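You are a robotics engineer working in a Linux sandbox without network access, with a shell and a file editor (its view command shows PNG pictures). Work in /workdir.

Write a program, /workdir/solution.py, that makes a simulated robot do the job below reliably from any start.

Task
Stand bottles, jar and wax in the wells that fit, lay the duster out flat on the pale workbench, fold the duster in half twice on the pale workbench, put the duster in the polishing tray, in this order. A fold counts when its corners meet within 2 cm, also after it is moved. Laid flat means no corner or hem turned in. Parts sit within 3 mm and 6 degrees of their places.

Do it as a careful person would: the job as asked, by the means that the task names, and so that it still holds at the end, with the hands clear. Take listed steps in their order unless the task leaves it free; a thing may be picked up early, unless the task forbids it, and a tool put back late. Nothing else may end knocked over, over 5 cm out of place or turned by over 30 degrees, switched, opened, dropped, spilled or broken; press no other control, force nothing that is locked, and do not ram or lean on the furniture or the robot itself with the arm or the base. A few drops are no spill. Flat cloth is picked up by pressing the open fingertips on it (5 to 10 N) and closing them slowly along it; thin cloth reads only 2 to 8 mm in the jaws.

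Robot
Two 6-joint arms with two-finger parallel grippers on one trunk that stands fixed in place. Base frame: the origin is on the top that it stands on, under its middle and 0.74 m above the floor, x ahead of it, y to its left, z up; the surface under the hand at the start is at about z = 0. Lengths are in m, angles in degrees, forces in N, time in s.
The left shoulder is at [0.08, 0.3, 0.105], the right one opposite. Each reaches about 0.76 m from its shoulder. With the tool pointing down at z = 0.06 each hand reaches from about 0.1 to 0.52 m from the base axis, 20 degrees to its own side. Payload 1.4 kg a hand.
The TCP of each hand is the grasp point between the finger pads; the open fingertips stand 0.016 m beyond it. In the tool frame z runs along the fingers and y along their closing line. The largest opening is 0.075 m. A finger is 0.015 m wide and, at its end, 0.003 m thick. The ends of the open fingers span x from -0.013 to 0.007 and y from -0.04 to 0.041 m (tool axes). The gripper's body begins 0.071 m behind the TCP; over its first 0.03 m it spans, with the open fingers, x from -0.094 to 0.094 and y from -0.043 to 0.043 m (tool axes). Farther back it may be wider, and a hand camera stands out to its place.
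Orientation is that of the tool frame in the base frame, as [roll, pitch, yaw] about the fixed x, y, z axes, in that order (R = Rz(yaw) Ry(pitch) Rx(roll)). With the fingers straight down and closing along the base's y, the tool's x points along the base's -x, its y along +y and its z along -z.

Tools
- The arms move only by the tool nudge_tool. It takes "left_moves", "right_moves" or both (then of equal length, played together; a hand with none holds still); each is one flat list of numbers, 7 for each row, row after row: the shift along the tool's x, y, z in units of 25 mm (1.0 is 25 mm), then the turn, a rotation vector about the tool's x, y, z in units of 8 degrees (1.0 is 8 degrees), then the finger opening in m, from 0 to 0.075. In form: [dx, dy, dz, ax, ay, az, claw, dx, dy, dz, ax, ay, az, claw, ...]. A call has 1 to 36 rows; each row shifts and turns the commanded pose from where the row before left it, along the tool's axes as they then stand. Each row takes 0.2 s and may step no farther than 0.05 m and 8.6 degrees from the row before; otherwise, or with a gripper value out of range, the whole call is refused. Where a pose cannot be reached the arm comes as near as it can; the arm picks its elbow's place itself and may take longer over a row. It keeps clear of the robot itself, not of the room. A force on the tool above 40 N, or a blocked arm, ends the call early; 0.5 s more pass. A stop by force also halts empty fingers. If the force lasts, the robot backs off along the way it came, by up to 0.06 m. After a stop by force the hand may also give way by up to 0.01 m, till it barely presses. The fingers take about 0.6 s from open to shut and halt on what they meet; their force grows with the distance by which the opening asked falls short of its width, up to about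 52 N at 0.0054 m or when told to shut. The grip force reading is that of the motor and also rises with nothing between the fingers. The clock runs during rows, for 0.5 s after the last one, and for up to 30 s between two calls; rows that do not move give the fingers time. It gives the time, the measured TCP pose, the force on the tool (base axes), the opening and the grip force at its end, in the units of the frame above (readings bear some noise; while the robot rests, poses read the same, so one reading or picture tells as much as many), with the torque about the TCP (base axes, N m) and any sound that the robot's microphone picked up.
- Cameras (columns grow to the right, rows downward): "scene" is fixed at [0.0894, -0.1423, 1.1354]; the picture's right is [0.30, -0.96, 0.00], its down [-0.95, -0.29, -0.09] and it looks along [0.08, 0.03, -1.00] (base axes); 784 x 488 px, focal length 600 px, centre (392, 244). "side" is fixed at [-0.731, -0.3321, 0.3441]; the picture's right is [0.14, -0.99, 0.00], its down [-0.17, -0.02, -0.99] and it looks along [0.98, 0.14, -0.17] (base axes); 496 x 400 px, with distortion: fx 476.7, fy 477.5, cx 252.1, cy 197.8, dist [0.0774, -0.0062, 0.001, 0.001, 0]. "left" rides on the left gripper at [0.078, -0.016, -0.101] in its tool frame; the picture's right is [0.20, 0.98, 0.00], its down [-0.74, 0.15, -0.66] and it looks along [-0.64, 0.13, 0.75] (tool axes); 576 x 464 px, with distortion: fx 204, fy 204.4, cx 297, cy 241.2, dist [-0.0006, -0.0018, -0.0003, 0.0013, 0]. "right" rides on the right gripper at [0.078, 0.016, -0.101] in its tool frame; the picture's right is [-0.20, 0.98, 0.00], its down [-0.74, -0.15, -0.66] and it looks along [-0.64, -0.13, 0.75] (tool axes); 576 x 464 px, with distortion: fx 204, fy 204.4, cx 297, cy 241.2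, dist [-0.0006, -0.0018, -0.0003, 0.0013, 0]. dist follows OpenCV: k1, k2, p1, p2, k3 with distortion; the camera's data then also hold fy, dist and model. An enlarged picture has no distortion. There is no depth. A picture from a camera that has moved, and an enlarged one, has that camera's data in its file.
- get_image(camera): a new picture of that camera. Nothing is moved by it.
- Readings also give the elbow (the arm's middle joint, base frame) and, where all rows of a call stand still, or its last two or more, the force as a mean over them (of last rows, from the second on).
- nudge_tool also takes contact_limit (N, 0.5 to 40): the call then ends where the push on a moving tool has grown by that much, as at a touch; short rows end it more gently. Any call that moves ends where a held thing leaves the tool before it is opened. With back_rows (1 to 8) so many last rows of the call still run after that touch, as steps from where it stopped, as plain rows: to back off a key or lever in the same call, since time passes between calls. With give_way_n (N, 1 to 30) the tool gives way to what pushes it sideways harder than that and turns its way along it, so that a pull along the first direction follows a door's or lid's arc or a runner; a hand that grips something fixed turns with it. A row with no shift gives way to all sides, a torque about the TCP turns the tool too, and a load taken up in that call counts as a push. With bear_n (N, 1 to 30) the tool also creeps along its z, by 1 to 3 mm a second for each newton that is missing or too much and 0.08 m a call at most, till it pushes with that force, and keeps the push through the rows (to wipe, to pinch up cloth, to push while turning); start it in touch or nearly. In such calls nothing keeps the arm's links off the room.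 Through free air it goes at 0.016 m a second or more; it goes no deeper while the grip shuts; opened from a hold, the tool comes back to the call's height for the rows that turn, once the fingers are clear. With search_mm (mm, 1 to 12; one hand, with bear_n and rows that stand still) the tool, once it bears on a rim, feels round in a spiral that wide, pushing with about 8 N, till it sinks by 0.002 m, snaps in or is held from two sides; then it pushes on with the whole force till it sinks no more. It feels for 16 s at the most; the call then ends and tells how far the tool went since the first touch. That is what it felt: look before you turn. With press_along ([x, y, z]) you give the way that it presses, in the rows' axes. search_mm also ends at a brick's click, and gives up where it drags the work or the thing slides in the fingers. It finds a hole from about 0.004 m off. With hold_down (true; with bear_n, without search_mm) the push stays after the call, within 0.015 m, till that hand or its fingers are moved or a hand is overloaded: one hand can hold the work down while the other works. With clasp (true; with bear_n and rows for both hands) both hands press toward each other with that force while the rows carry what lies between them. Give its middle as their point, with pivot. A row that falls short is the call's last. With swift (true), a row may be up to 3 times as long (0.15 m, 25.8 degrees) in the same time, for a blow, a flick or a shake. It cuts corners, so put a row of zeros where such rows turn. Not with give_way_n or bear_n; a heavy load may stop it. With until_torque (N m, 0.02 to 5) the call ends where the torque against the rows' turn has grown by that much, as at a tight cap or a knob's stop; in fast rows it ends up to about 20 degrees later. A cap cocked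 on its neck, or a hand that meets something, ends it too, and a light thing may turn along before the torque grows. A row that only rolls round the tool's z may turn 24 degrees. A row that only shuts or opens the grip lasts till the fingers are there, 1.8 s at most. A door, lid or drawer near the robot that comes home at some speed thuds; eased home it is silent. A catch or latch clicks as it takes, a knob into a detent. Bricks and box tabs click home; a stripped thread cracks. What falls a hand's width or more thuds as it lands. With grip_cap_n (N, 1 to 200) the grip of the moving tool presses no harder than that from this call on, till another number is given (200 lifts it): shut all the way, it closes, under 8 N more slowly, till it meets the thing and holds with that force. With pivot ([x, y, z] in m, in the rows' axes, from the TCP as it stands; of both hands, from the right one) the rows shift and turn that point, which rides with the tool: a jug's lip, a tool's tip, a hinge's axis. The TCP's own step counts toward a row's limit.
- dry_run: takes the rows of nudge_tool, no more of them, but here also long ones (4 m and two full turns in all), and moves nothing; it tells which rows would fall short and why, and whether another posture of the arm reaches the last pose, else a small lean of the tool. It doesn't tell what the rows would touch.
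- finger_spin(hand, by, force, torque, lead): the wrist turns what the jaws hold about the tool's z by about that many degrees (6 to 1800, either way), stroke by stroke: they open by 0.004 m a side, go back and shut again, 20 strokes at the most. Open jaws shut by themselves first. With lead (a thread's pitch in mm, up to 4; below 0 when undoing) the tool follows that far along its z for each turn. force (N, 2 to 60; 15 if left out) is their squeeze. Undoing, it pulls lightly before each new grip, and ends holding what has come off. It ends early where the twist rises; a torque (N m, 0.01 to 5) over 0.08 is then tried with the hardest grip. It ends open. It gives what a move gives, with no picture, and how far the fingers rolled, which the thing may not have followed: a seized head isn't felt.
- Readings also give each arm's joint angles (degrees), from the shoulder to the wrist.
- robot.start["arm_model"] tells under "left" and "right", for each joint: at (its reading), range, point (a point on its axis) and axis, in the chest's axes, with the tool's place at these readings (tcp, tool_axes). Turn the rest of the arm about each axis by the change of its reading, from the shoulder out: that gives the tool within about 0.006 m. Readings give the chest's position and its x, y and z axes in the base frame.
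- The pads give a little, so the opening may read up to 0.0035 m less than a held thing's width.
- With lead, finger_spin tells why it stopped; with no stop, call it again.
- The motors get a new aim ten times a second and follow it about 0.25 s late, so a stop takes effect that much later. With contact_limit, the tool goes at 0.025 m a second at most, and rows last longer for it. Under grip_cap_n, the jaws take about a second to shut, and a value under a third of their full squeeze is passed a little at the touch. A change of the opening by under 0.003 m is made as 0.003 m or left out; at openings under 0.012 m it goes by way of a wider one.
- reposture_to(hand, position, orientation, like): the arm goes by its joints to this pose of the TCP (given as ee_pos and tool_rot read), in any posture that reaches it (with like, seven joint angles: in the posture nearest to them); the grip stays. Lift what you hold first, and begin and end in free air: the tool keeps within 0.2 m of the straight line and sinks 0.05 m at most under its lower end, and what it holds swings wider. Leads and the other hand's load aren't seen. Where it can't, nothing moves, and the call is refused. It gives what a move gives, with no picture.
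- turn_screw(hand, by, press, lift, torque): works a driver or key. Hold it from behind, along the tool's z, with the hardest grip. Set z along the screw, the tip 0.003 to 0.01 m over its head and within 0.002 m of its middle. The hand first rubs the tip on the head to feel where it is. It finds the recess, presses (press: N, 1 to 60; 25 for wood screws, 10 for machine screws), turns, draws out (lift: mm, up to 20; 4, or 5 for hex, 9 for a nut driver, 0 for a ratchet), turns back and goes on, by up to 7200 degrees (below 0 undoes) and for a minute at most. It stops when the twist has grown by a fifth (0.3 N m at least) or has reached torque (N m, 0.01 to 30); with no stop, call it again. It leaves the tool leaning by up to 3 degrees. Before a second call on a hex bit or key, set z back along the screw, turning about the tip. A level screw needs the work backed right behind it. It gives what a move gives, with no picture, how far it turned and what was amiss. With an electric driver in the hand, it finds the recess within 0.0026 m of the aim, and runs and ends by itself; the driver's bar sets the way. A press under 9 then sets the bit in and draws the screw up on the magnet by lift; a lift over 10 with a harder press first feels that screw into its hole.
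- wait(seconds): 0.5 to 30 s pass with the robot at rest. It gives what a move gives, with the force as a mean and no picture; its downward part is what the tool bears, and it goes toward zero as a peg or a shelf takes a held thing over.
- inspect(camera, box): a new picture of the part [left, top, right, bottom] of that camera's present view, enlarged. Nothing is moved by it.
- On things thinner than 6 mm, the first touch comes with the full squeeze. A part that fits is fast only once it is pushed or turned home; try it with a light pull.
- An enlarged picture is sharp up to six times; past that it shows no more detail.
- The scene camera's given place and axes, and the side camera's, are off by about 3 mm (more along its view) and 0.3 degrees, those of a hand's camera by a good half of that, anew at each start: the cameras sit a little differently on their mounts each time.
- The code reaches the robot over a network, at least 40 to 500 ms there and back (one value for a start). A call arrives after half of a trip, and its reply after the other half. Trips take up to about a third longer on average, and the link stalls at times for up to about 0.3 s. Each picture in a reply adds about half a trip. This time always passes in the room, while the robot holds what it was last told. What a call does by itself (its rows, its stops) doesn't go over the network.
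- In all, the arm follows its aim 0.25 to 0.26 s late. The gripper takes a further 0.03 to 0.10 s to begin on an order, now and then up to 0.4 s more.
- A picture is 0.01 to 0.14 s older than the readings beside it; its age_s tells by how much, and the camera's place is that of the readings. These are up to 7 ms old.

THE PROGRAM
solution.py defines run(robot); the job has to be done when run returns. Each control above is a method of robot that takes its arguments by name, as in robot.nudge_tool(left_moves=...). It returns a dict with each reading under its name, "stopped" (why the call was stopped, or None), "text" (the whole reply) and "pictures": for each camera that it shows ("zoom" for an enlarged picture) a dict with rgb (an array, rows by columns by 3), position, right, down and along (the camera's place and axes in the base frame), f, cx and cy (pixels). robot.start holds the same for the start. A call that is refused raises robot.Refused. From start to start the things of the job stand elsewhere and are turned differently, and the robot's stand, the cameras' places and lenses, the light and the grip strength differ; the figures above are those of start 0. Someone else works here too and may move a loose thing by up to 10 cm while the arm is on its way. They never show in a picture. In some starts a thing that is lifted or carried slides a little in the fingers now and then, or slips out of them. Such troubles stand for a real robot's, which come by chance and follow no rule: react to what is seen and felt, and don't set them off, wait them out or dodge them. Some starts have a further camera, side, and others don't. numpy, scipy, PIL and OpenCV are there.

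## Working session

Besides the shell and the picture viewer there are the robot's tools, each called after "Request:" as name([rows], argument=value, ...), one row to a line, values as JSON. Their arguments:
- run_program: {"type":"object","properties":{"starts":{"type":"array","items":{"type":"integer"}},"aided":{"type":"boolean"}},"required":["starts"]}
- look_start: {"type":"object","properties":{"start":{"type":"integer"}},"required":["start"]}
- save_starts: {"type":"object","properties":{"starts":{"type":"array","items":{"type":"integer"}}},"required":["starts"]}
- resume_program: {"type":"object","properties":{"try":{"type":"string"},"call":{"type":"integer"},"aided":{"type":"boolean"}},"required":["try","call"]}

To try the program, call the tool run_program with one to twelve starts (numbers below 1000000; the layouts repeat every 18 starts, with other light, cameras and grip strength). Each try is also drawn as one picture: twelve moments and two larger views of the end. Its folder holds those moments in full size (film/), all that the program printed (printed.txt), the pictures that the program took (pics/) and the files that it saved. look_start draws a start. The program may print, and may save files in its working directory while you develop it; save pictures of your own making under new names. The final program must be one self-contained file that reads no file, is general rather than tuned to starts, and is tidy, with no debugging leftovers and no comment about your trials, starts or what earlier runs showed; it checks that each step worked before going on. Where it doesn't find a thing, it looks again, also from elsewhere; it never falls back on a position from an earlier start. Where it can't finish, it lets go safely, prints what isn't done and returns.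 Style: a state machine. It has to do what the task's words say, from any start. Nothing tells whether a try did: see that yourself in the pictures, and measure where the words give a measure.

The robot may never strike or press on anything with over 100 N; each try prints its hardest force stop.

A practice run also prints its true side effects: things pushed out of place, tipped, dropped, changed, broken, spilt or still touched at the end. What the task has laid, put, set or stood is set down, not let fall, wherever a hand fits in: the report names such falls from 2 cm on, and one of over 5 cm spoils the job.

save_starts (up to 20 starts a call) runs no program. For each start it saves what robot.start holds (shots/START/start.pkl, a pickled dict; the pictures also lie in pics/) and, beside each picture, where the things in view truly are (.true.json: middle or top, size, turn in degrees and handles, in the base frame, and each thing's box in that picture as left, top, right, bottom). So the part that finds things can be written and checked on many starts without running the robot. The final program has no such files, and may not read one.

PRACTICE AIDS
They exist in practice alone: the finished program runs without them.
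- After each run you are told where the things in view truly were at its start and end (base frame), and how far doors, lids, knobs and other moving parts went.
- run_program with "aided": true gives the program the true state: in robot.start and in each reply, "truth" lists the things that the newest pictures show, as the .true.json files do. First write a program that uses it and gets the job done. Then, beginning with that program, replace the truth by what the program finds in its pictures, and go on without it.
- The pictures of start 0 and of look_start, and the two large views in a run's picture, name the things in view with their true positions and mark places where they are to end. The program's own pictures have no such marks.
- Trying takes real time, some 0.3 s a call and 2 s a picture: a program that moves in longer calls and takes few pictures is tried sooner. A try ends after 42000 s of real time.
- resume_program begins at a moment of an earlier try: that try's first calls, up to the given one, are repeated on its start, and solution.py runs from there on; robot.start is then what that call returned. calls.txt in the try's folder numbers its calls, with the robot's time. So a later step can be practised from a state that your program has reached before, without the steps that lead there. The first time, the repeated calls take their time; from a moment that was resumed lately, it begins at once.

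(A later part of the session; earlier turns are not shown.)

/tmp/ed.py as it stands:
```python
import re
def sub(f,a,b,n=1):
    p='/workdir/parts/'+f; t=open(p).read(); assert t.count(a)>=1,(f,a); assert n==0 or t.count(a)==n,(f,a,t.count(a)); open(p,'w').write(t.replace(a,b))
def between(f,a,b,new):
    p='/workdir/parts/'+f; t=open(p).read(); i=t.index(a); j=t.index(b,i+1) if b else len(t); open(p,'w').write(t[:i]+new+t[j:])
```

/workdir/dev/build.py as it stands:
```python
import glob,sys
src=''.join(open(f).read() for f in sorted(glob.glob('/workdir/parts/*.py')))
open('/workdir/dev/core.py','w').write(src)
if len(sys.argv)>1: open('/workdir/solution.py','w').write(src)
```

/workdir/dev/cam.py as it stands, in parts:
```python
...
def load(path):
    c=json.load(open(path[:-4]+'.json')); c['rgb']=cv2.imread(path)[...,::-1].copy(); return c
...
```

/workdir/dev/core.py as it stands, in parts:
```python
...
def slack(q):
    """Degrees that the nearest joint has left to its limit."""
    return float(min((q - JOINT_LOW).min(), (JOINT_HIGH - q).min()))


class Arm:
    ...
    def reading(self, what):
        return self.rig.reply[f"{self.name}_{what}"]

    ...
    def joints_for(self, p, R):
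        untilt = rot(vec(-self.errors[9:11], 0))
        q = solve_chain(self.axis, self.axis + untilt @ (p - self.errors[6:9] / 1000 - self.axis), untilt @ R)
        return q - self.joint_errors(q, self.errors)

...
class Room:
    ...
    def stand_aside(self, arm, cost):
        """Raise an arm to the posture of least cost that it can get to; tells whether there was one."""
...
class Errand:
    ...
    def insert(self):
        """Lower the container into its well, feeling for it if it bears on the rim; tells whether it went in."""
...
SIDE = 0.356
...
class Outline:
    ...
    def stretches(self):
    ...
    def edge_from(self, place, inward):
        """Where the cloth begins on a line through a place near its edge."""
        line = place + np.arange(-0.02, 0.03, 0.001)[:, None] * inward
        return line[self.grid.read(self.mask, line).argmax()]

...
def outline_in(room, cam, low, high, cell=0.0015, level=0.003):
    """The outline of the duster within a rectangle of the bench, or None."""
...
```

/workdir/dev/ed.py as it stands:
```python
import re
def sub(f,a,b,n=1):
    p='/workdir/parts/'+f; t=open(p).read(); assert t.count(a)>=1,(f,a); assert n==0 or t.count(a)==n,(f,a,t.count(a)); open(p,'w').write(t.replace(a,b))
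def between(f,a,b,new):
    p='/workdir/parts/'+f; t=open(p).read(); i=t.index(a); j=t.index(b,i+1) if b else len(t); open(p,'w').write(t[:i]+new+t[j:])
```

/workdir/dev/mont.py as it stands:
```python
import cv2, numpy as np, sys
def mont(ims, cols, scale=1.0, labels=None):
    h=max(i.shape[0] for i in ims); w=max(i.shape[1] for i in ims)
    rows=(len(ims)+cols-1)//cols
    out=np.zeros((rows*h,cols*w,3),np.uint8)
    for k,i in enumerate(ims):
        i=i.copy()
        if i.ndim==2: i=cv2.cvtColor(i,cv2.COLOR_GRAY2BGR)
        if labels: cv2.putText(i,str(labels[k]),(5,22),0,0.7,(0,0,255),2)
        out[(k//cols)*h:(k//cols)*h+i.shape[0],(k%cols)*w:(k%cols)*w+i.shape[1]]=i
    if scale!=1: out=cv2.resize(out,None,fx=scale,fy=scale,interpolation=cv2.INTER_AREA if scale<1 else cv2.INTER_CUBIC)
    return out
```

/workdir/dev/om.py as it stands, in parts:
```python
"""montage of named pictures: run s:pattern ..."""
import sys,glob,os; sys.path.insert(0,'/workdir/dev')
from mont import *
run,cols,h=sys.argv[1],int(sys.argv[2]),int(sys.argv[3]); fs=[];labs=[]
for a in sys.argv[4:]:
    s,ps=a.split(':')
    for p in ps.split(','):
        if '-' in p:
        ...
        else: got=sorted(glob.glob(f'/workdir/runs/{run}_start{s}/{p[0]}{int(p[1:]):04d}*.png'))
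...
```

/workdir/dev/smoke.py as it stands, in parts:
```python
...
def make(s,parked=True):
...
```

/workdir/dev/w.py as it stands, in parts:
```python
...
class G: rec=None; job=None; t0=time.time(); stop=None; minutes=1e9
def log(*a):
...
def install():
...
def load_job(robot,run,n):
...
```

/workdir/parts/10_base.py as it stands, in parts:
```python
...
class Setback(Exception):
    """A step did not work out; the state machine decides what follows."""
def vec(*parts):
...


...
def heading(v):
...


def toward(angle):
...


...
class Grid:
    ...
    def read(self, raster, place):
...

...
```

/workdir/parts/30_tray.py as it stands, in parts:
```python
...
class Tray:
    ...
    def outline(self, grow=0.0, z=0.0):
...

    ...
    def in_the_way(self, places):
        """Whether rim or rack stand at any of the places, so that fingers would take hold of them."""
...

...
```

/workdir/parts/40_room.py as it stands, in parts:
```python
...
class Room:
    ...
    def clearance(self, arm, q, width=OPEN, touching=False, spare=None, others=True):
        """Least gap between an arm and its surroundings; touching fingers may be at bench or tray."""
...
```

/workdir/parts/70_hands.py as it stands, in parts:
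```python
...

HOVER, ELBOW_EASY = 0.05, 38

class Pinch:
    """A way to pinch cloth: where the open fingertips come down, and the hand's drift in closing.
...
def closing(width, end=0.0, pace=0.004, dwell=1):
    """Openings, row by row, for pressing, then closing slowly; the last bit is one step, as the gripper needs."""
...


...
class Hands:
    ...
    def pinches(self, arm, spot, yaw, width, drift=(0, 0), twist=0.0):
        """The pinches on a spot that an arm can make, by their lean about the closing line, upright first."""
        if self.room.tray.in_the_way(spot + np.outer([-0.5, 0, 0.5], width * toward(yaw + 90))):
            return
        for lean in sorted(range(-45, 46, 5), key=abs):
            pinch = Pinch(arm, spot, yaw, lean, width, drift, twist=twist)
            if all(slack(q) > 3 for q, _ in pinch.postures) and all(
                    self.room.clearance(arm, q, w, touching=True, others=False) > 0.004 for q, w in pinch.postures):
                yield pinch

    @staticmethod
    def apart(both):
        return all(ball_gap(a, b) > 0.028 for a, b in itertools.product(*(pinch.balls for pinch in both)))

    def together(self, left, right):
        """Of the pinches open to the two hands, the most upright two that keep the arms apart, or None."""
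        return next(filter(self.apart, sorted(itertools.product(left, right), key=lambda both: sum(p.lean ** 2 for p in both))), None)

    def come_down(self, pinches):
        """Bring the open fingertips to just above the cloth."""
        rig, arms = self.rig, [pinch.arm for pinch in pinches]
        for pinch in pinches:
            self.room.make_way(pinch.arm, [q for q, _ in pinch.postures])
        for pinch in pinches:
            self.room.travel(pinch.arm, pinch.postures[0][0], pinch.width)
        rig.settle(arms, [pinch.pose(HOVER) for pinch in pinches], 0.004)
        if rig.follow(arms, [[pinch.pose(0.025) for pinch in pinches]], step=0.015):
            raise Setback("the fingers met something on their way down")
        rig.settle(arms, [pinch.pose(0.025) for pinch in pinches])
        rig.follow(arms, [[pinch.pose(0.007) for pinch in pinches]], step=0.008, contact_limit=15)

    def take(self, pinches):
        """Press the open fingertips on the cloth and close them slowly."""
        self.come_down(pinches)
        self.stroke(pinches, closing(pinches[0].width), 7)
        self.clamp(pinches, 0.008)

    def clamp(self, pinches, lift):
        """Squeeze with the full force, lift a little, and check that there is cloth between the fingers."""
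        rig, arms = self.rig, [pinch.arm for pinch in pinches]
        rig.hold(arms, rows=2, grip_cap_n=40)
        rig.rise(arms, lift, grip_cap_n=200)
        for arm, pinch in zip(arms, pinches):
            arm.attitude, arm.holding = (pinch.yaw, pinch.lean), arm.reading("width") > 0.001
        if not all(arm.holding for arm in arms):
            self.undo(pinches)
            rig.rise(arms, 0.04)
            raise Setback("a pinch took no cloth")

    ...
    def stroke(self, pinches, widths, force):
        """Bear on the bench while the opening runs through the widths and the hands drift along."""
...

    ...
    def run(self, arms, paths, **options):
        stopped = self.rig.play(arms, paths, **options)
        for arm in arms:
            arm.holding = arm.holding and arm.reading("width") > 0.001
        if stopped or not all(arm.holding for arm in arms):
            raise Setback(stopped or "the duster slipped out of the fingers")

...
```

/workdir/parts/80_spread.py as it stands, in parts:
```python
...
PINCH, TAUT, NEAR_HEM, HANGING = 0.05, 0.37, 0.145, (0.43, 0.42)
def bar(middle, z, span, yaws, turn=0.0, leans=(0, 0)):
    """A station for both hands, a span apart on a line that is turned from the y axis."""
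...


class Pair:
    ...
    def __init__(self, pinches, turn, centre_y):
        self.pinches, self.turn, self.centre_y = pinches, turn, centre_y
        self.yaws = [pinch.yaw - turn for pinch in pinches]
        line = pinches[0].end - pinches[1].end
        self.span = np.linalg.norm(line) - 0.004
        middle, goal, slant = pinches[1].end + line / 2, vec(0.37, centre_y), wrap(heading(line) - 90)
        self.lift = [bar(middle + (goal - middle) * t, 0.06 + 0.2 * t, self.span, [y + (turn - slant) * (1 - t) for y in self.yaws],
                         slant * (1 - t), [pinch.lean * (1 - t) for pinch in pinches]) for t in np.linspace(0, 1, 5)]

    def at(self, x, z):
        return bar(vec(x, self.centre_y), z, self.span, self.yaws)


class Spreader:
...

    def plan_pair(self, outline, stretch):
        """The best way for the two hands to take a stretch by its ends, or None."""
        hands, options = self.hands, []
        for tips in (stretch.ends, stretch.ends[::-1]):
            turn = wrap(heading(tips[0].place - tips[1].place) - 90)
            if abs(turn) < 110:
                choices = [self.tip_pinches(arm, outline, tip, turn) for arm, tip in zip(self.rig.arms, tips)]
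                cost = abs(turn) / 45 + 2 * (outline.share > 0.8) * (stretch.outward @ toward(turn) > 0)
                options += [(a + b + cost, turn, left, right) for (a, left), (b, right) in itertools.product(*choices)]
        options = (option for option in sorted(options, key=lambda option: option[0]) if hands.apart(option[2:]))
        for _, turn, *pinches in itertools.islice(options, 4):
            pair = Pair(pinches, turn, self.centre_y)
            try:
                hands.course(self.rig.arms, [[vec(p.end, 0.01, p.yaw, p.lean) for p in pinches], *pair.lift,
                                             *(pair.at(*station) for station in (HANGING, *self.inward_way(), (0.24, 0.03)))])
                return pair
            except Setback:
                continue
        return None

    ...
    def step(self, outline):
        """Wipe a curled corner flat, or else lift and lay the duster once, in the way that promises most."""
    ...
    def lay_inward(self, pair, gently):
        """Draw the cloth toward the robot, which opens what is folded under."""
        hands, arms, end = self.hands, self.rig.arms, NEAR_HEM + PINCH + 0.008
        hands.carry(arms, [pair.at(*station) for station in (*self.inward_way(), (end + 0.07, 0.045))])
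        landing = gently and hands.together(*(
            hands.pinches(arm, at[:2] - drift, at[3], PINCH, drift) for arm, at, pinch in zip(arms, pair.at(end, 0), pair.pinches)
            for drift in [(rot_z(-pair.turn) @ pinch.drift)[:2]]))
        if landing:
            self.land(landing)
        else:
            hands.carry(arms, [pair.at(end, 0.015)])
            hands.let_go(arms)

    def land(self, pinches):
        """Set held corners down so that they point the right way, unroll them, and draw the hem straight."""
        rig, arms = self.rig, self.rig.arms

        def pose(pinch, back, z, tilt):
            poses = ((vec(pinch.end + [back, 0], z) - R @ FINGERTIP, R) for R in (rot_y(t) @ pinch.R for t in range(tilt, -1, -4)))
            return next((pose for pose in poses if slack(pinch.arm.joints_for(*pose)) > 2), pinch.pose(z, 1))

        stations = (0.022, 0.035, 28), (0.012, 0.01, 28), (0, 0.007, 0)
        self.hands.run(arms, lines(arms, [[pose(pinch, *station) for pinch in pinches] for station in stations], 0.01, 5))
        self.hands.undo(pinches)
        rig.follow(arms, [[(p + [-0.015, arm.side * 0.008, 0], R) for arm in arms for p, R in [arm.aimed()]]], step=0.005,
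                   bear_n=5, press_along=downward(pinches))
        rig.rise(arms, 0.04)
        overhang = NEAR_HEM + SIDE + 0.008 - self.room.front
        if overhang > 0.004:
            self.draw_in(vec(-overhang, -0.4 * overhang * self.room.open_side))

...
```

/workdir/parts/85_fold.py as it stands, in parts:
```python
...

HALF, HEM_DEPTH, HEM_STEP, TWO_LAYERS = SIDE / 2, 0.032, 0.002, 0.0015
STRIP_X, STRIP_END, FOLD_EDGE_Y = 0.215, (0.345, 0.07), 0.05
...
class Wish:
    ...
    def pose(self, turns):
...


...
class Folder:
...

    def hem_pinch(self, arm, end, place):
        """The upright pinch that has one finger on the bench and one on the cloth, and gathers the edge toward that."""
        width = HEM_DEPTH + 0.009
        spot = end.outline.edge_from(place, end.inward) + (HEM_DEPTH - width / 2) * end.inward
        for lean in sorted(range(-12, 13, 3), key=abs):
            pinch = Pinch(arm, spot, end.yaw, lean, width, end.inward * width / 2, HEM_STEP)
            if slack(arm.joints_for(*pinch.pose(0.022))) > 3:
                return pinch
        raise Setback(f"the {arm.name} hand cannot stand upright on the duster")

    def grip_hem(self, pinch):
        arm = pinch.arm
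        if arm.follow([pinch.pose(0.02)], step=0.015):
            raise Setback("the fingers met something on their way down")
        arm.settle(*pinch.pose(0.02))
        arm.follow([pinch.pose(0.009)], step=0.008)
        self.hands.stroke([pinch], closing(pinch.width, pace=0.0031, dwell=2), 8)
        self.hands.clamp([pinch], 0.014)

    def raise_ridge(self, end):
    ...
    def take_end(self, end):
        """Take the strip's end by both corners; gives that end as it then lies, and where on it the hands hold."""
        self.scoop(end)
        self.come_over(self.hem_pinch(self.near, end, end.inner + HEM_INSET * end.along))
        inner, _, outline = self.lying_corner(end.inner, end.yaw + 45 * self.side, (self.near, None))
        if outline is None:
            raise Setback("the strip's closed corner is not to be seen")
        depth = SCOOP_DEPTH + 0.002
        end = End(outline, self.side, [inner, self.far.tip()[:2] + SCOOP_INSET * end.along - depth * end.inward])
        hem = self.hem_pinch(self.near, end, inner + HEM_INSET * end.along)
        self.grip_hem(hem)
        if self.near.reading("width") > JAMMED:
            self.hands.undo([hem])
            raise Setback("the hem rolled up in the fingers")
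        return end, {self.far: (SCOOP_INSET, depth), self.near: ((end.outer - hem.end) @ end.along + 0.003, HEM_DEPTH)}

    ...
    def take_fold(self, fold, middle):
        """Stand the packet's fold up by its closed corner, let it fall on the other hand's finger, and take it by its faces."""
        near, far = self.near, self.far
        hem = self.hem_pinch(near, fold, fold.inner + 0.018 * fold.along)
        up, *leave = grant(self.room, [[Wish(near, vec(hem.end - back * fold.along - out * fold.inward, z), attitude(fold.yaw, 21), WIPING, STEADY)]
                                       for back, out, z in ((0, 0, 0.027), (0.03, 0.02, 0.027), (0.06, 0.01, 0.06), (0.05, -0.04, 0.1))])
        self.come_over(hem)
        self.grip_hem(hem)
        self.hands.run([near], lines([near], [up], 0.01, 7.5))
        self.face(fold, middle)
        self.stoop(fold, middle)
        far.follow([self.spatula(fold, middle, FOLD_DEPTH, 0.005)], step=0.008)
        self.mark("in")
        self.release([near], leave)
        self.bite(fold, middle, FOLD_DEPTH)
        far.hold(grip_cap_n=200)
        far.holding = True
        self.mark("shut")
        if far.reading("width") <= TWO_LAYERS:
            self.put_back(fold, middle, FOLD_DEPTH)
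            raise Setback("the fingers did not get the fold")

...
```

View /workdir/view/m.png

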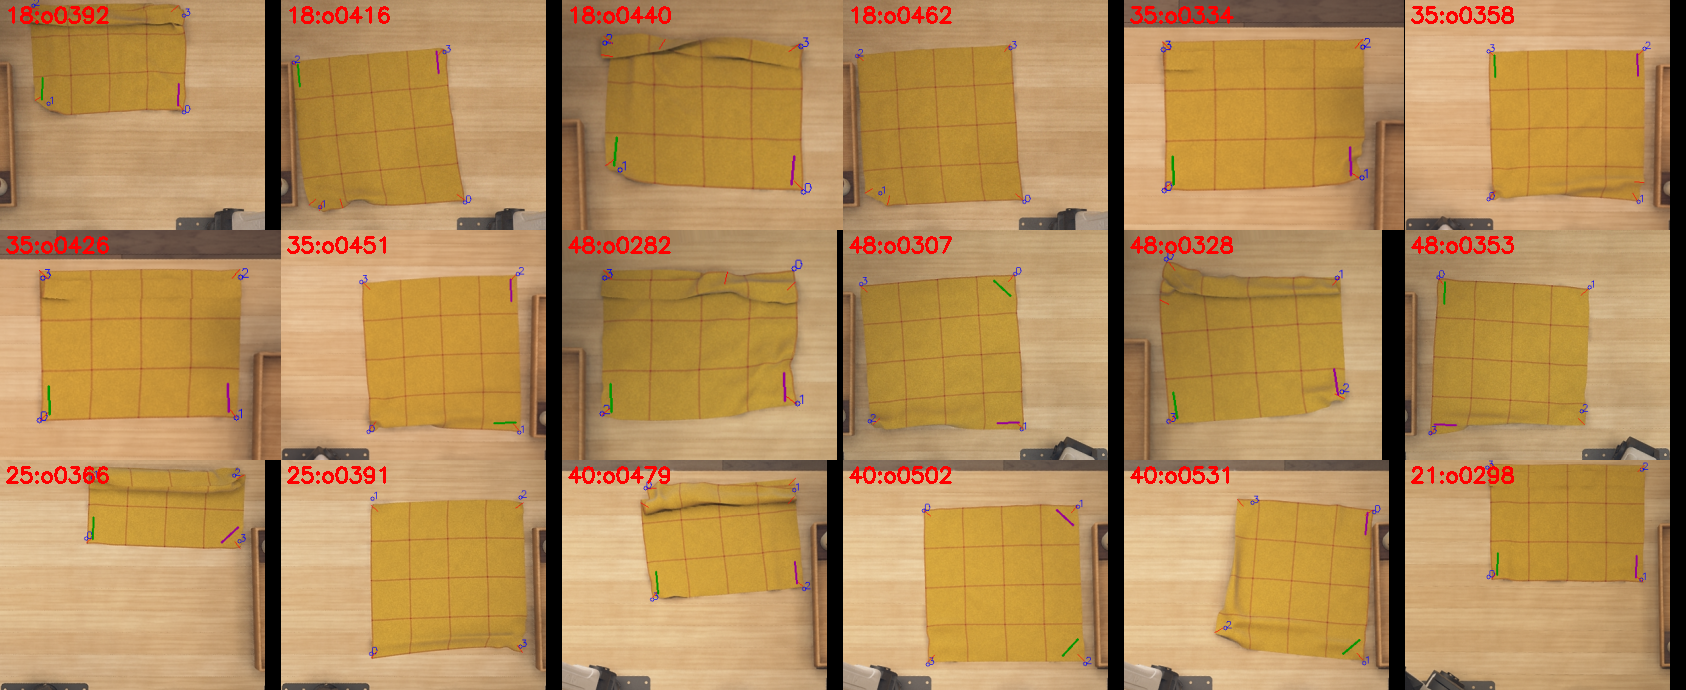

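```bash
cd /workdir; sed -n '/^309 take/,/^402 /p' runs/120_start19/log.txt | cut -c1-210; python3 dev/om.py 120 6 230 19:o309,o347,o366,o383,o402,o497; ls runs/120_start19 | head -30 | tr '\n' ' '; sed -n 310,322p runs/120_start19/calls.txt | cut -c1-200
```

```text
309 take [('l', '[228,196]', -89, 0, 'c2:37'), ('r', '[229,-130]', 90, 0, 'c1:36')]
317    ! stopped in row 1 (right hand): the held thing left the tool; the commanded pose is now the measured one
320   XX Setback('a pinch took no cloth') < clamp < take < step < spread_duster
322 == spread_duster t=542 wall 1208 cpu 27
325 see [[421,-166,1],[208,-135,2],[269,213,1],[478,172,1]] 0.76 top 0.02 share 0.74 [264,346,271,352] stray 9 [9,6,4,6] whole 1 [215, 408, 342, 353, 408, 212]
325 take [('l', '[436,164]', -99, 0, 'c3:42'), ('r', '[384,-148]', 80, 0, 'c0:41')]
336   widths [0.002, 0.0017]
341   outward span 0.338 turn -9
344 == spread_duster t=590 wall 1347 cpu 28
347 see [[448,-142,16],[318,-140,1],[330,210,5],[442,206,3]] 0.44 top 0.037 share 0.42 [146,352,159,345] stray 10 [2,10,7,5] whole 1 [130, 371, 348, 350, 367, 112]
347 take [('l', '[358,196]', -91, 0, 'c2:31'), ('r', '[348,-125]', 88, 0, 'c1:33')]
361   XX Setback('a pinch took no cloth') < clamp < take < step < spread_duster
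363 == spread_duster t=627 wall 1450 cpu 29
366 see [[415,-148,16],[288,-130,1],[333,216,1],[452,195,3]] 0.44 top 0.037 share 0.42 [146,351,159,348] stray 11 [1,11,9,1] whole 1 [129, 373, 345, 348, 364, 120]
366 take [('l', '[361,198]', -97, 0, 'c2:33'), ('r', '[320,-122]', 82, 0, 'c1:33')]
378   XX Setback('a pinch took no cloth') < clamp < take < step < spread_duster
380 == spread_duster t=664 wall 1547 cpu 30
383 see [[380,-148,16],[255,-118,1],[340,220,2],[463,179,4]] 0.44 top 0.036 share 0.41 [147,343,155,353] stray 35 [3,12,7,4] whole 1 [129, 370, 337, 348, 362, 129]
383 take [('l', '[367,198]', -103, 0, 'c2:35'), ('r', '[288,-114]', 76, 0, 'c1:32')]
397   XX Setback('a pinch took no cloth') < clamp < take < step < spread_duster
399 == spread_duster t=701 wall 1644 cpu 31
402 see [[367,-151,21],[234,-110,1],[348,222,1],[475,166,0]] 0.45 top 0.036 share 0.42 [156,339,153,358] stray 30 [4,19,8,6] whole 1 [140, 374, 335, 351, 366, 138]
6
calls.txt ck0000.pkl ck0004.pkl ck0061.pkl ck0086.pkl ck0115.pkl ck0140.pkl ck0164.pkl ck0166.pkl ck0197.pkl ck0214.pkl ck0233.pkl ck0259.pkl ck0282.pkl ck0306.pkl ck0322.pkl ck0344.pkl ck0363.pkl ck0380.pkl ck0399.pkl ck0432.pkl ck0435.pkl ck0450.pkl ck0462.pkl ck0471.pkl ck0473.pkl ck0494.pkl ck0513.pkl ck0546.pkl ck0578.pkl 310 519.3 s nudge_tool
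311 522.0 s nudge_tool
312 523.0 s nudge_tool
313 523.8 s nudge_tool
314 525.0 s nudge_tool
315 530.4 s nudge_tool
316 531.4 s nudge_tool
317 532.9 s nudge_tool
318 533.7 s nudge_tool
319 538.3 s nudge_tool
320 539.5 s nudge_tool
321 540.8 s nudge_tool
322 542.1 s nudge_tool
```

View /workdir/view/m.png

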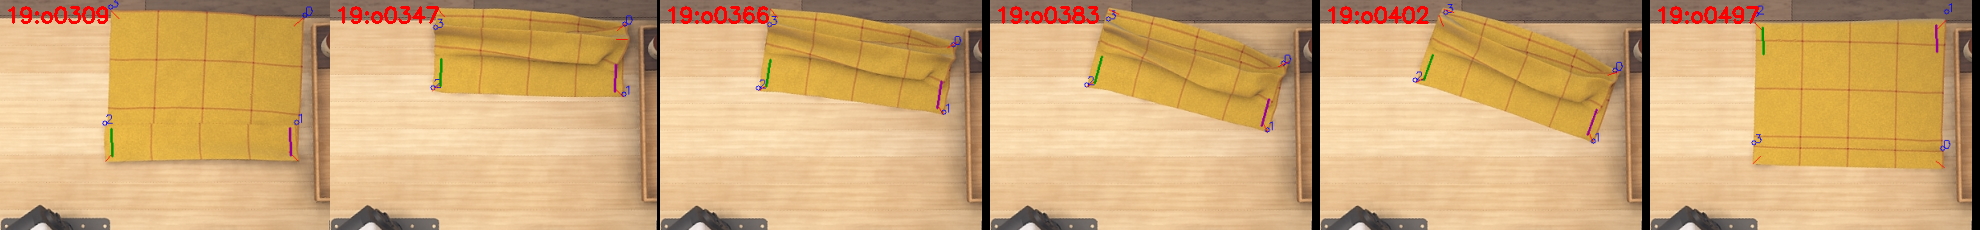

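```bash
cd /workdir; python3 - <<'E'
import sys; sys.path.insert(0,'/workdir/dev')
from ed import *
h,s,f='70_hands.py','80_spread.py','85_fold.py'
sub(h,"HOVER, ELBOW_EASY = 0.05, 38","HOVER, ELBOW_EASY, HEM_DEPTH, LAYER, NO_CLOTH = 0.05, 38, 0.032, 0.001, 0.00015")
sub(h,'''    @staticmethod
    def apart(both):''','''    @staticmethod
    def hem_pinch(arm, outline, place, inward, yaw, layers):
        """The upright pinch that has one finger on the bench and one on the cloth, and stands the edge up between them."""
        width = HEM_DEPTH + 0.009
        spot = outline.edge_from(place, inward) + (HEM_DEPTH - width / 2) * inward
        for lean in sorted(range(-12, 13, 3), key=abs):
            pinch = Pinch(arm, spot, yaw, lean, width, inward * width / 2, layers * LAYER)
            if slack(arm.joints_for(*pinch.pose(0.022))) > 3:
                return pinch
        raise Setback(f"the {arm.name} hand cannot stand upright on the duster")

    @staticmethod
    def apart(both):''')
sub(h,'''        self.come_down(pinches)
        self.stroke(pinches, closing(pinches[0].width), 7)
        self.clamp(pinches, 0.008)
''','''        self.come_down(pinches)
        self.gather(pinches)

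    def gather(self, pinches):
        width, by_hem = pinches[0].width, pinches[0].step
        self.stroke(pinches, closing(width, pace=0.0031, dwell=2) if by_hem else closing(width), 8 if by_hem else 7)
        self.clamp(pinches, 0.014 if by_hem else 0.008)
''')
sub(h,'''arm.reading("width") > 0.001
        if not all''','''arm.reading("width") > NO_CLOTH
        if not all''')
sub(h,'''arm.holding and arm.reading("width") > 0.001''','''arm.holding and arm.reading("width") > NO_CLOTH''')
between(f,"    def hem_pinch(","    def grip_hem(",'''    def hem_pinch(self, end, place):
        return self.hands.hem_pinch(self.near, end.outline, place, end.inward, end.yaw, 2)

''')
sub(f,'''        self.hands.stroke([pinch], closing(pinch.width, pace=0.0031, dwell=2), 8)
        self.hands.clamp([pinch], 0.014)
''','''        self.hands.gather([pinch])
''')
t=open('parts/'+f).read().replace("self.hem_pinch(self.near, ","self.hem_pinch(").replace("self.hem_pinch(near, ","self.hem_pinch(").replace("HALF, HEM_DEPTH, HEM_STEP, TWO_LAYERS = SIDE / 2, 0.032, 0.002, 0.0015","HALF, TWO_LAYERS = SIDE / 2, 0.0015"); open('parts/'+f,'w').write(t)
sub(s,'''        self.pinches, self.turn, self.centre_y = pinches, turn, centre_y
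''','''        self.pinches, self.turn, self.centre_y, self.by_hem = pinches, turn, centre_y, bool(pinches[0].step)
''')
sub(s,'''        return bar(vec(x, self.centre_y), z, self.span, self.yaws)
''','''        """The station at a distance and height; held by its hem, the cloth hangs down farther."""
        return bar(vec(x, self.centre_y), z + 0.024 * (self.by_hem and z > 0.2), self.span, self.yaws)
''')
sub(s,'''    def plan_pair(self, outline, stretch):
        """The best way for the two hands to take a stretch by its ends, or None."""
        hands, options = self.hands, []
''','''    def hem_pinches(self, outline, stretch):
        """The turn of a whole hem that faces the robot and the pinches that take it by its edge, if there are such."""
        turn, pinches = heading(-stretch.outward), []
        if stretch.length < 0.32 or abs(turn) > 30 or stretch.along_weave < 0.4 or stretch.bulge > 0.025:
            return []
        for arm, tip in zip(self.rig.arms, sorted(stretch.ends, key=lambda tip: -tip.place[1])):
            for place in tip.place - arm.side * np.outer((0.016, 0.022, 0.028), toward(turn + 90)):
                if outline.grid.read(outline.depth, place + HEM_DEPTH * toward(turn)) > 0.012:
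                    break
            with contextlib.suppress(Setback):
                pinches.append(self.hands.hem_pinch(arm, outline, place, toward(turn), turn - 90 * arm.side, 1))
        return [(-9, turn, *pinches)] if len(pinches) == 2 and all(map(self.hands.can_make, pinches)) else []

    def plan_pair(self, outline, stretch):
        """The best way for the two hands to take a stretch by its ends, or None."""
        hands, options = self.hands, self.hem_pinches(outline, stretch)
''')
sub(h,'''        if self.room.tray.in_the_way(spot + np.outer([-0.5, 0, 0.5], width * toward(yaw + 90))):
            return
        for lean in sorted(range(-45, 46, 5), key=abs):
            pinch = Pinch(arm, spot, yaw, lean, width, drift, twist=twist)
            if all(slack(q) > 3 for q, _ in pinch.postures) and all(
                    self.room.clearance(arm, q, w, touching=True, others=False) > 0.004 for q, w in pinch.postures):
                yield pinch
''','''        leans = sorted(range(-45, 46, 5), key=abs)
        return filter(self.can_make, (Pinch(arm, spot, yaw, lean, width, drift, twist=twist) for lean in leans))

    def can_make(self, pinch):
        room, soles = self.room, pinch.spot + np.outer([-0.5, 0, 0.5], pinch.width * toward(pinch.yaw + 90))
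        return (not room.tray.in_the_way(soles) and all(slack(q) > 3 for q, _ in pinch.postures)
                and all(room.clearance(pinch.arm, q, w, touching=True, others=False) > 0.004 for q, w in pinch.postures))
''')
sub(s,'''            hands.pinches(arm, at[:2] - drift, at[3], PINCH, drift) for''','''            hands.pinches(arm, at[:2] - drift, at[3], pinch.width, drift) for''')
sub(s,"            self.land(landing)","            self.land(landing, pair.by_hem)")
sub(s,"    def land(self, pinches):","    def land(self, pinches, by_hem):")
sub(s,"stations = (0.022, 0.035, 28), (0.012, 0.01, 28), (0, 0.007, 0)","tilt = 0 if by_hem else 28\n        stations = (0.022, 0.035, tilt), (0.012, 0.01, tilt), (0, 0.007, 0)")
sub(s,"overhang = NEAR_HEM + SIDE + 0.008 - self.room.front","overhang = NEAR_HEM + SIDE + 0.008 + 0.02 * by_hem - self.room.front")
E
python3 dev/build.py; grep -n "def in_the_way" -A8 parts/30_tray.py; grep -n "def read" -A8 parts/10_base.py; cat parts/40_room.py | sed -n 1,246p
```

```text
138:    def in_the_way(self, places):
139-        """Whether rim or rack stand at any of the places, so that fingers would take hold of them."""
140-        local = (places - self.middle) @ rot_z(self.yaw)[:2, :2]
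141-        on_floor = (abs(local) < TRAY_INNER - 0.012).all(1) & (local[:, 1] < RACK_FRONT - 0.012)
142-        return not (on_floor.all() or (self.gap(places) > 0.01).all())
143-
144-    def find_containers(self, cam):
145-        """Note where the containers stand; gives those that the picture does not show."""
146-        layers = np.dstack(tints(cam["rgb"], 0.6))
151:    def read(self, raster, place):
152-        i = np.clip(np.rint(self.index(place)).astype(int), 0, np.array(self.shape) - 1)
153-        return raster[i[..., 0], i[..., 1]]
154-
155-    def picture(self, cam, z=0.0):
156-        """The camera's picture laid on the plane z, and which cells it covers."""
157-        points = np.dstack([self.places(), np.full(self.shape, z)])
158-        pixels = project(cam, points)
159-        shrink = self.cell * cam["f"] / max(cam["position"][2], 0.1)
# ------------------------------------------------------------------- the room

RAISED = [(-35, 75, 60), (-10, 70, 70), (-25, 105, 70), (-10, 35, 65), (20, 45, 70), (-25, 55, 65)]
BACK_LIMIT, FRONT_LIMIT, SIDE_LIMIT, CLUTTER_TOP, OVERHEAD = -0.17, 0.72, 0.43, 0.28, 0.9


def yellower_than_wood(rgb, bench):
    """How much yellower each cell is than the wood among the bench's cells: cloth is more so, grey things are less."""
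    yellow, wood = tints(rgb, 0.7)[2], 0.3
    for window in (0.2, 0.1):
        wood = np.median(np.append(yellow[bench & (abs(yellow - wood) < window)], wood))
    return yellow - wood


def prism_gap(level_gap, z, top):
    return np.hypot(level_gap, np.maximum(z - top, 0))


def ball_gap(ours, theirs):
    return float((np.linalg.norm(ours[0][:, None] - theirs[0], axis=2) - ours[1][:, None] - theirs[1]).min())


class Room:
    """What the arms must keep clear of, and the ways round it."""

    def __init__(self, rig, tray):
        self.rig, self.tray = rig, tray
        self.grid = Grid([-0.25, -1.0], [0.8, 1.0], 0.005)
        self.bare, self.overseen = np.zeros((2, *self.grid.shape), bool)
        self.clutter_gap = np.ones(self.grid.shape)
        self.front, self.open_side = FRONT_LIMIT, 0

    def survey(self, cam):
        """Note what a picture shows of the bench: its bare parts, its front edge and the clutter at its sides."""
        rgb, seen = self.grid.picture(cam)
        x, y = np.moveaxis(self.grid.places(), -1, 0)
        seen &= np.hypot(x - cam["position"][0], y - cam["position"][1]) < 2.2 * cam["position"][2]
        bench = seen & (self.bare if self.bare.any() else x < 0.45)
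        if bench.sum() < 1000:
            return
        bare = ndimage.binary_opening(seen & (yellower_than_wood(rgb, bench) > -0.085), iterations=2)
        overhead = cam["position"][2] > OVERHEAD
        self.overseen |= seen & overhead
        self.bare |= bare & (overhead | ~self.overseen | (abs(y) > SIDE_LIMIT))
        shares = self.bare[:, abs(y[0]) < SIDE_LIMIT].mean(1)
        self.front = float(x[(x[:, 0] > 0.4) & (shares < 0.3) | (x[:, 0] > FRONT_LIMIT), 0][0]) - 0.012
        clutter = ~self.bare & (abs(y) > SIDE_LIMIT + 0.07) & (x < self.front - 0.03)
        self.clutter_gap = ndimage.distance_transform_edt(~ndimage.binary_opening(clutter)) * self.grid.cell

    def clearance(self, arm, q, width=OPEN, touching=False, spare=None, others=True):
        """Least gap between an arm and its surroundings; touching fingers may be at bench or tray."""
        centres, radii = arm.spheres(q, width)
        x, y, z = centres.T
        low = np.minimum(z, prism_gap(self.tray.gap(centres), z, RIM_TOP))
        low[:4] += touching
        gaps = [low, x - BACK_LIMIT, FRONT_LIMIT - x, np.hypot(x, y) - 0.045,
                prism_gap(self.grid.read(self.clutter_gap, centres), z, CLUTTER_TOP)]
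        gaps += [SIDE_LIMIT - side * y for side in (1, -1) if side != self.open_side]
        gaps += [prism_gap(np.maximum(np.hypot(x - t.foot[0], y - t.foot[1]) - t.radius, 0), z, t.foot[2] + t.height)
                 for t in self.tray.containers if t.foot is not None and t is not spare]
        for other in self.rig.arms:
            mount = prism_gap(np.maximum(np.hypot(x - other.axis[0], y - other.axis[1]) - 0.05, 0), z, 0.14)
            plate = np.linalg.norm(np.maximum(abs(centres[:, :2] - other.axis[:2]) - [0.04, 0.1], 0), axis=1)
            gaps += [np.minimum(mount, prism_gap(plate, z, 0.02)) + (np.arange(len(z)) > 19)]
            if others and other is not arm:
                theirs, sizes = other.resting_spheres()
                gaps.append((np.linalg.norm(centres[:, None] - theirs, axis=2) - sizes).min(1) - 0.02)
        wrist_ahead = (chain(arm.axis, q)[2][3] - arm.axis)[:2] @ toward(q[0])
        return float(min((np.min(gaps, 0) - radii).min(), wrist_ahead - 0.005))

    def route(self, arm, goal, margin):
        """A joint path to the goal that keeps its distance, by way of raised postures if need be."""
        if not arm.fell_short:
            arm.aim = arm.motor_pose()
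        start = arm.motor_joints(arm.aim)
        margin = min(margin, *(self.clearance(arm, q, arm.width) - 0.004 for q in (start, goal)))
        leaving, arriving = ([vec(q[0], *posture, 0, q[5]) for posture in RAISED] for q in (start, goal))
        ahead = [vec(bearing, *posture, 0, 0) for bearing in (-20 * arm.side, 0) for posture in RAISED]
        ways = [[]] + [[q] for q in leaving + arriving + ahead] + [[a, b] for a in leaving for b in arriving]
        ways += [[a, b, c] for a, c in zip(leaving, arriving) for b in ahead]
        ways += [[arm.joints_for(*arm.raised(0.06)), *way] for way in ways[:25]]
        legs = {}

        def leg(a, b):
            key = a.tobytes() + b.tobytes()
            if key not in legs:
                path = arm.sweep(a, b)
                legs[key] = path if all(self.clearance(arm, q, arm.width) >= margin for q in path) else None
            return legs[key]

        for stops in sorted(([start, *way, goal] for way in ways), key=lambda s: abs(np.diff(s, axis=0))[:, :5].sum()):
            if all(leg(a, b) for a, b in zip(stops, stops[1:])):
                return [q for a, b in zip(stops, stops[1:]) for q in leg(a, b)]
        return None

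    def travel(self, arm, goal, width=None):
        self.make_way(arm, [goal])
        path = self.route(arm, goal, 0.02 if arm.calibrated else 0.04)
        if path is None:
            raise Setback(f"no free way for the {arm.name} arm")
        if arm.play(path, width):
            raise Setback(f"the {arm.name} arm met something on its way")

    def make_way(self, arm, path, gap=0.05):
        """Send the other arm off if it stands near a path of this one."""
        other = self.rig.other(arm)
        taken = [np.concatenate(part) for part in zip(*(arm.spheres(q, OPEN) for q in path))]
        if ball_gap(taken, other.resting_spheres()) < gap and not other.holding:
            self.stand_aside(other, lambda q: max(gap + 0.03 - ball_gap(taken, other.spheres(q, OPEN)), 0))

    def hidden(self, arm, q, points):
        """Which points the arm hides from the scene camera."""
        centres, radii = arm.spheres(q, arm.width)
        eye = self.rig.scene["position"]
        rays = (points - eye) / np.linalg.norm(points - eye, axis=1, keepdims=True)
        return (np.linalg.norm(np.cross(rays[:, None], centres - eye), axis=2) < radii + 0.02).any(1)

    def clear_view(self, points):
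        """Take the arms out of the scene camera's view of the points; one that is hemmed in waits for the other."""
        waiting = sorted(self.rig.arms, key=lambda arm: arm.tip()[2])
        for arm in waiting:
            if self.hidden(arm, arm.motor_joints(arm.aim), points).any() or arm.tip()[2] < 0.15:
                if not self.stand_aside(arm, lambda q: self.hidden(arm, q, points).mean()) and len(waiting) == 2:
                    self.make_way(arm, [arm.motor_joints()], 0.1)
                    waiting.append(arm)

    def stand_aside(self, arm, cost):
        """Raise an arm to the posture of least cost that it can get to; tells whether there was one."""
        now = arm.motor_joints(arm.aim)
        spots = [vec(arm.side * bearing, *posture, 0, 0) for bearing in range(-50, 111, 10) for posture in RAISED]
        spots = [q for q in spots if self.clearance(arm, q) > 0.03 and arm.side * arm.true_pose(q)[0][1] > 0.12]
        for q in sorted(spots, key=lambda q: cost(q) + abs(q - now).sum() / 20000)[:15]:
            path = self.route(arm, q, 0.02 if arm.calibrated else 0.04)
            if abs(q - now).max() < 1 or (path and not arm.play(path)):
                return True
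        return False

    def arm_mask(self, cam):
        """Where the arms show in a picture of the scene camera."""
        mask = np.zeros(cam["rgb"].shape[:2], np.uint8)
        for arm in self.rig.arms:
            centres, radii = arm.resting_spheres()
            sizes = cam["f"] * (radii + 0.006) / ((centres - cam["position"]) @ cam["along"])
            for pixel, size in zip(project(cam, centres), sizes):
                cv2.circle(mask, tuple(int(v) for v in pixel), int(size), 1, -1)
        return mask


# ---------------------------------------------------------------- calibration

def hand_camera_at(arm, q):
    """The hand camera as it would stand at joint angles q."""
    p, R = arm.true_pose(q)
    return carried(arm.camera, R, p)


def hand_picture(rig, arm):
    arm.hold()
    return arm.true_camera(rig.picture(arm.name), arm.motor_joints())


def hand_close_up(rig, arm, points):
    """An enlarged picture of the points by a hand's camera."""
    arm.hold()
    q = arm.motor_joints()
    return arm.true_camera(rig.close_up(arm.name, hand_camera_at(arm, q), points, 12), q)


def in_hand_view(cam, points):
    """Which points show in a hand picture beside and above the fingers."""
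    pixels = project(cam, points)
    size = np.array(cam["rgb"].shape[1::-1])
    u, v = (pixels / size).T
    return in_picture(cam, pixels, 10) & ((v < 0.46) | ((abs(u - 0.5) > 0.27) & (v < 0.62)))


def look_at(room, arm, points):
    """A picture of the points by a hand camera, from where it sees most of them and steeply."""
    random, views = np.random.default_rng(0), []
    for q in random.uniform([-110, -40, 30, 0, -70, -100], [110, 50, 120, 78, 70, 100], (3000, 6)):
        cam = hand_camera_at(arm, q)
        steepness = unit(cam["position"] - points.mean(0))[2]
        views.append((in_hand_view(cam, points).mean() + 0.5 * steepness, q))
    for _, q in sorted(views, key=lambda view: -view[0]):
        if arm.true_pose(q)[0][2] > 0.15 and room.clearance(arm, q, others=False) > 0.04:
            room.make_way(arm, [q])
            if room.route(arm, q, 0.02):
                room.travel(arm, q, OPEN)
                cam = hand_picture(room.rig, arm)
                room.survey(cam)
                return cam
    raise Setback(f"the {arm.name} hand has nowhere to look from")


def tray_views(room, arm, count):
    """Postures, as unlike each other as can be, from which the hand camera sees the tray well."""
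    tray, random = room.tray, np.random.default_rng(0)
    wells = np.array([tray.well(thing) for thing in tray.containers])
    views = []
    for _ in range(6000):
        p = vec(random.uniform(0.1, 0.55), arm.side * random.uniform(-0.12, 0.38), random.uniform(0.11, 0.22))
        bearing = arm.bearing(p)
        R = leaning(bearing + random.uniform(-110, 110), random.uniform(0, 40), bearing + random.uniform(-50, 50))
        q = arm.joints_for(p, R)
        if slack(q) < 4:
            continue
        cam = hand_camera_at(arm, q)
        if (in_hand_view(cam, wells).sum() >= 3 and in_hand_view(cam, tray.outline()).sum() >= 2
                and dist(cam["position"], vec(tray.middle, 0)) < 0.42 and room.clearance(arm, q, others=False) > 0.045):
            views.append((dist(cam["position"], wells.mean(0)), q))
    views = [q for _, q in sorted(views, key=lambda v: v[0])[:max(len(views) // 2, 3 * count)]]
    chosen = views[:1]
    while len(chosen) < min(count, len(views)):
        chosen.append(max(views, key=lambda q: min(dist(q, other) for other in chosen)))
    order = chosen[:1]
    while len(order) < len(chosen):
        order.append(min((q for q in chosen if not any(q is o for o in order)), key=lambda q: dist(q, order[-1])))
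    return order


def sight_tray(room, arm):
    """Locate the hand camera by the tray, and learn from that."""
    cam, q = room.rig.picture(arm.name), arm.motor_joints()
    unsure = len(arm.sightings) < 3
    spread = vec([12] * 3, [3] * 3) if unsure else vec([5] * 3, [1.2] * 3)
    seen, covariance, agreement = room.tray.locate_camera(arm.true_camera(cam, q), arm.pose()[0] + 0.1 * UP,
                                                          spread, unsure)
    if agreement > 0.5:
        arm.learn(cam, q, seen, covariance)
        room.survey(seen)


def calibrate(room, arm):
    """Show the tray to the hand camera from several postures and fit the arm's errors."""
    arm.sightings, arm.errors = [], 0 * arm.errors
    for q in tray_views(room, arm, 9):
        room.make_way(arm, [q])
        if room.route(arm, q, 0.04):
            room.travel(arm, q, OPEN)
            arm.hold()
            sight_tray(room, arm)
    misfit = abs(arm.misfit(arm.errors))[len(arm.errors):]
    if len(arm.sightings) < 5 or np.median(misfit) > 1.5:
        raise Setback(f"the {arm.name} arm could not be calibrated")
    arm.calibrated = True
```

```bash
cd /workdir; python3 - <<'E'
import sys; sys.path.insert(0,'/workdir/dev')
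from ed import *
s='80_spread.py'
sub(s,"self.hands, self.hem_pinches(outline, stretch)\n","self.hands, self.hem_pinches(outline, stretch) if self.laid_outward else []\n")
E
python3 dev/build.py; cat > /tmp/t.py <<'E'
from smoke import *
import re
install()
for s in (18,19,20,21,23,25,26,28,32,35,40,48):
    L=open(f'/workdir/runs/120_start{s}/log.txt').read().split('\n')
    for i,l in enumerate(L):
        if ' outward span' in l:
            nxt=[x for x in L[i:] if ' see ' in x]; ck=[x for x in L[i:] if '== spread' in x]
            if not nxt: continue
            n=int(nxt[0].split()[0]); c=int(ck[0].split()[0]); f=glob.glob(f'/workdir/runs/120_start{s}/v{n:04d}_scenez.png')
            if not f: print(s,n,'no pic'); continue
            j0,fake=make(s%18); job,name=load_job(fake,f'120_start{s}',c); G.rec.save=False; fake.pic=load(f[0])
            for a in job.rig.arms: fake.pose[a.name]=a.aim
            fake.rep=dict(job.rig.reply)
            open('log.txt','w')
            try:
                for a in job.rig.arms: job.room.stand_aside(a,lambda q:-abs(q[0]))
                o=outline_in(job.room,fake.pic,(0.07,-0.3),(0.6,0.4)); t0=time.time()
                near=sorted(o.stretches(),key=lambda t:t.merit-2*t.outward[0])[-1]
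                job.spreader.step(o); r='ok'
            except Setback as e: r=str(e)
            t=open('log.txt').read()
            print(s,n,r,'len %.3f weave %.2f bulge %.3f turn %d'%(near.length,near.along_weave,near.bulge,heading(-near.outward)),len(job.spreader.hem_pinches(o,near)),re.findall(r'take .*|inward.*|outward.*',t),'%.1fs'%(time.time()-t0))
E
dev/py /tmp/t.py | cut -c1-230
```

```text
18 392 ok len 0.336 weave 0.94 bulge 0.026 turn -3 0 ["take [('l', '[386,102]', -93, 0, 'c1:33'), ('r', '[374,-204]', 86, 0, 'c0:41')]", 'inward True span 0.370 turn -3'] 0.9s
18 440 ok len 0.348 weave 0.84 bulge 0.021 turn -6 1 ["take [('l', '[370,116]', -96, 0, 'c1:13'), ('r', '[338,-198]', 83, 0, 'c0:25')]", 'inward True span 0.370 turn -6'] 0.9s
19 347 ok len 0.350 weave 0.88 bulge 0.005 turn -1 1 ["take [('l', '[335,195]', -91, 0, 'c2:15'), ('r', '[325,-123]', 88, 0, 'c1:18')]", 'inward True span 0.370 turn -1'] 1.0s
20 286 no pic
21 298 ok len 0.341 weave 0.98 bulge 0.004 turn -1 1 ["take [('l', '[332,185]', -91, 0, 'c0:25'), ('r', '[325,-124]', 88, 0, 'c1:14')]", 'inward True span 0.370 turn -1'] 1.0s
23 313 ok len 0.320 weave 0.98 bulge 0.008 turn 0 0 ["take [('l', '[358,165]', -90, 0, 'c2:33'), ('r', '[357,-130]', 89, 0, 'c1:32')]", 'inward True span 0.370 turn 0'] 1.1s
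25 300 ok len 0.281 weave 0.91 bulge 0.006 turn -7 0 ["take [('l', '[386,186]', -97, 0, 'c1:33'), ('r', '[355,-63]', 82, 5, 'c0:26')]", 'inward True span 0.370 turn -7'] 1.1s
25 366 ok len 0.348 weave 0.99 bulge 0.003 turn -2 0 ["take [('l', '[434,188]', -92, 0, 'c0:29'), ('r', '[420,-122]', 42, 5, 'c3:25')]", 'inward True span 0.370 turn -2'] 0.9s
25 451 ok len 0.340 weave 0.94 bulge 0.006 turn 0 1 ["take [('l', '[332,193]', -90, 0, 'c0:19'), ('r', '[327,-116]', 89, 0, 'c3:14')]", 'inward True span 0.370 turn 0'] 0.9s
26 335 ok len 0.340 weave 0.96 bulge 0.005 turn 0 1 ["take [('l', '[335,182]', -90, 0, 'c1:23'), ('r', '[330,-126]', 89, 0, 'c2:18')]", 'inward True span 0.370 turn 0'] 0.9s
28 363 ok len 0.295 weave 0.98 bulge 0.009 turn -5 0 ["take [('l', '[332,138]', -95, 0, 'c3:28'), ('r', '[306,-133]', 84, 5, 'c2:39')]", 'inward True span 0.370 turn -5'] 1.0s
32 372 ok len 0.348 weave 0.98 bulge 0.021 turn -6 1 ["take [('l', '[321,195]', -96, 0, 'c3:14'), ('r', '[296,-121]', 83, 0, 'c0:22')]", 'inward True span 0.370 turn -6'] 0.9s
32 504 ok len 0.347 weave 0.97 bulge 0.007 turn 0 1 ["take [('l', '[329,187]', -90, 0, 'c3:21'), ('r', '[323,-128]', 89, 0, 'c0:23')]", 'inward True span 0.370 turn 0'] 0.9s
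35 334 ok len 0.343 weave 0.95 bulge 0.011 turn 3 1 ["take [('l', '[333,189]', -86, 0, 'c0:21'), ('r', '[349,-122]', 93, 0, 'c1:23')]", 'inward True span 0.370 turn 3'] 0.9s
35 380 ok len 0.340 weave 0.95 bulge 0.003 turn 0 1 ["take [('l', '[347,187]', -90, 0, 'c0:23'), ('r', '[347,-122]', 89, 0, 'c1:20')]", 'inward True span 0.370 turn 0'] 0.9s
35 426 ok len 0.346 weave 0.96 bulge 0.003 turn 0 1 ["take [('l', '[337,192]', -89, 0, 'c0:21'), ('r', '[341,-122]', 90, 0, 'c1:21')]", 'inward True span 0.370 turn 0'] 0.9s
40 479 ok len 0.342 weave 0.98 bulge 0.005 turn 4 1 ["take [('l', '[290,179]', -85, 0, 'c3:23'), ('r', '[312,-130]', 94, 0, 'c2:24')]", 'inward True span 0.370 turn 4'] 0.9s
48 282 ok len 0.345 weave 0.96 bulge 0.016 turn 3 1 ["take [('l', '[338,129]', -86, 0, 'c2:15'), ('r', '[359,-184]', 93, 0, 'c1:21')]", 'inward True span 0.370 turn 3'] 0.9sTraceback (most recent call last):
  File "/tmp/t.py", line 20, in <module>
    job.spreader.step(o); r='ok'
    ~~~~~~~~~~~~~~~~~^^^
  File "/workdir/dev/core.py", line 1830, in step
    self.hands.take(pair.pinches)
    ~~~~~~~~~~~~~~~^^^^^^^^^^^^^^
  File "/workdir/dev/w.py", line 34, in g
    r=f(*a,**k)
  File "/workdir/dev/core.py", line 1602, in take
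    self.come_down(pinches)
    ~~~~~~~~~~~~~~^^^^^^^^^
  File "/workdir/dev/core.py", line 1593, in come_down
    self.room.travel(pinch.arm, pinch.postures[0][0], pinch.width)
    ~~~~~~~~~~~~~~~~^^^^^^^^^^^^^^^^^^^^^^^^^^^^^^^^^^^^^^^^^^^^^^
  File "/workdir/dev/core.py", line 868, in travel
    if arm.play(path, width):
       ~~~~~~~~^^^^^^^^^^^^^
  File "/workdir/dev/core.py", line 350, in play
    return self.rig.play([self], [path], width, **options)
           ~~~~~~~~~~~~~^^^^^^^^^^^^^^^^^^^^^^^^^^^^^^^^^^
  File "/workdir/dev/core.py", line 396, in play
    self.reply = self.robot.nudge_tool(**moves, **options)
                 ~~~~~~~~~~~~~~~~~~~~~^^^^^^^^^^^^^^^^^^^^
  File "/workdir/dev/w.py", line 18, in call
    rep=getattr(s.r,name)(**k); s.n+=1; s.note(rep); s.last=rep
  File "/workdir/dev/smoke.py", line 15, in nudge_tool
    assert np.linalg.norm(r[:3])*.025<=.05*lim and np.linalg.norm(r[3:6])*8<=8.6*lim and 0<=r[6]<=.075,r
           ^^^^^^^^^^^^^^^^^^^^^^^^^^^^^^^^^^^^^^^^^^^^^^^^^^^^^^^^^^^^^^^^^^^^^^^^^^^^^^^^^^^^^^^^^^^
AssertionError: [1.621 0.044 1.2   0.043 0.788 0.345 0.041]
```

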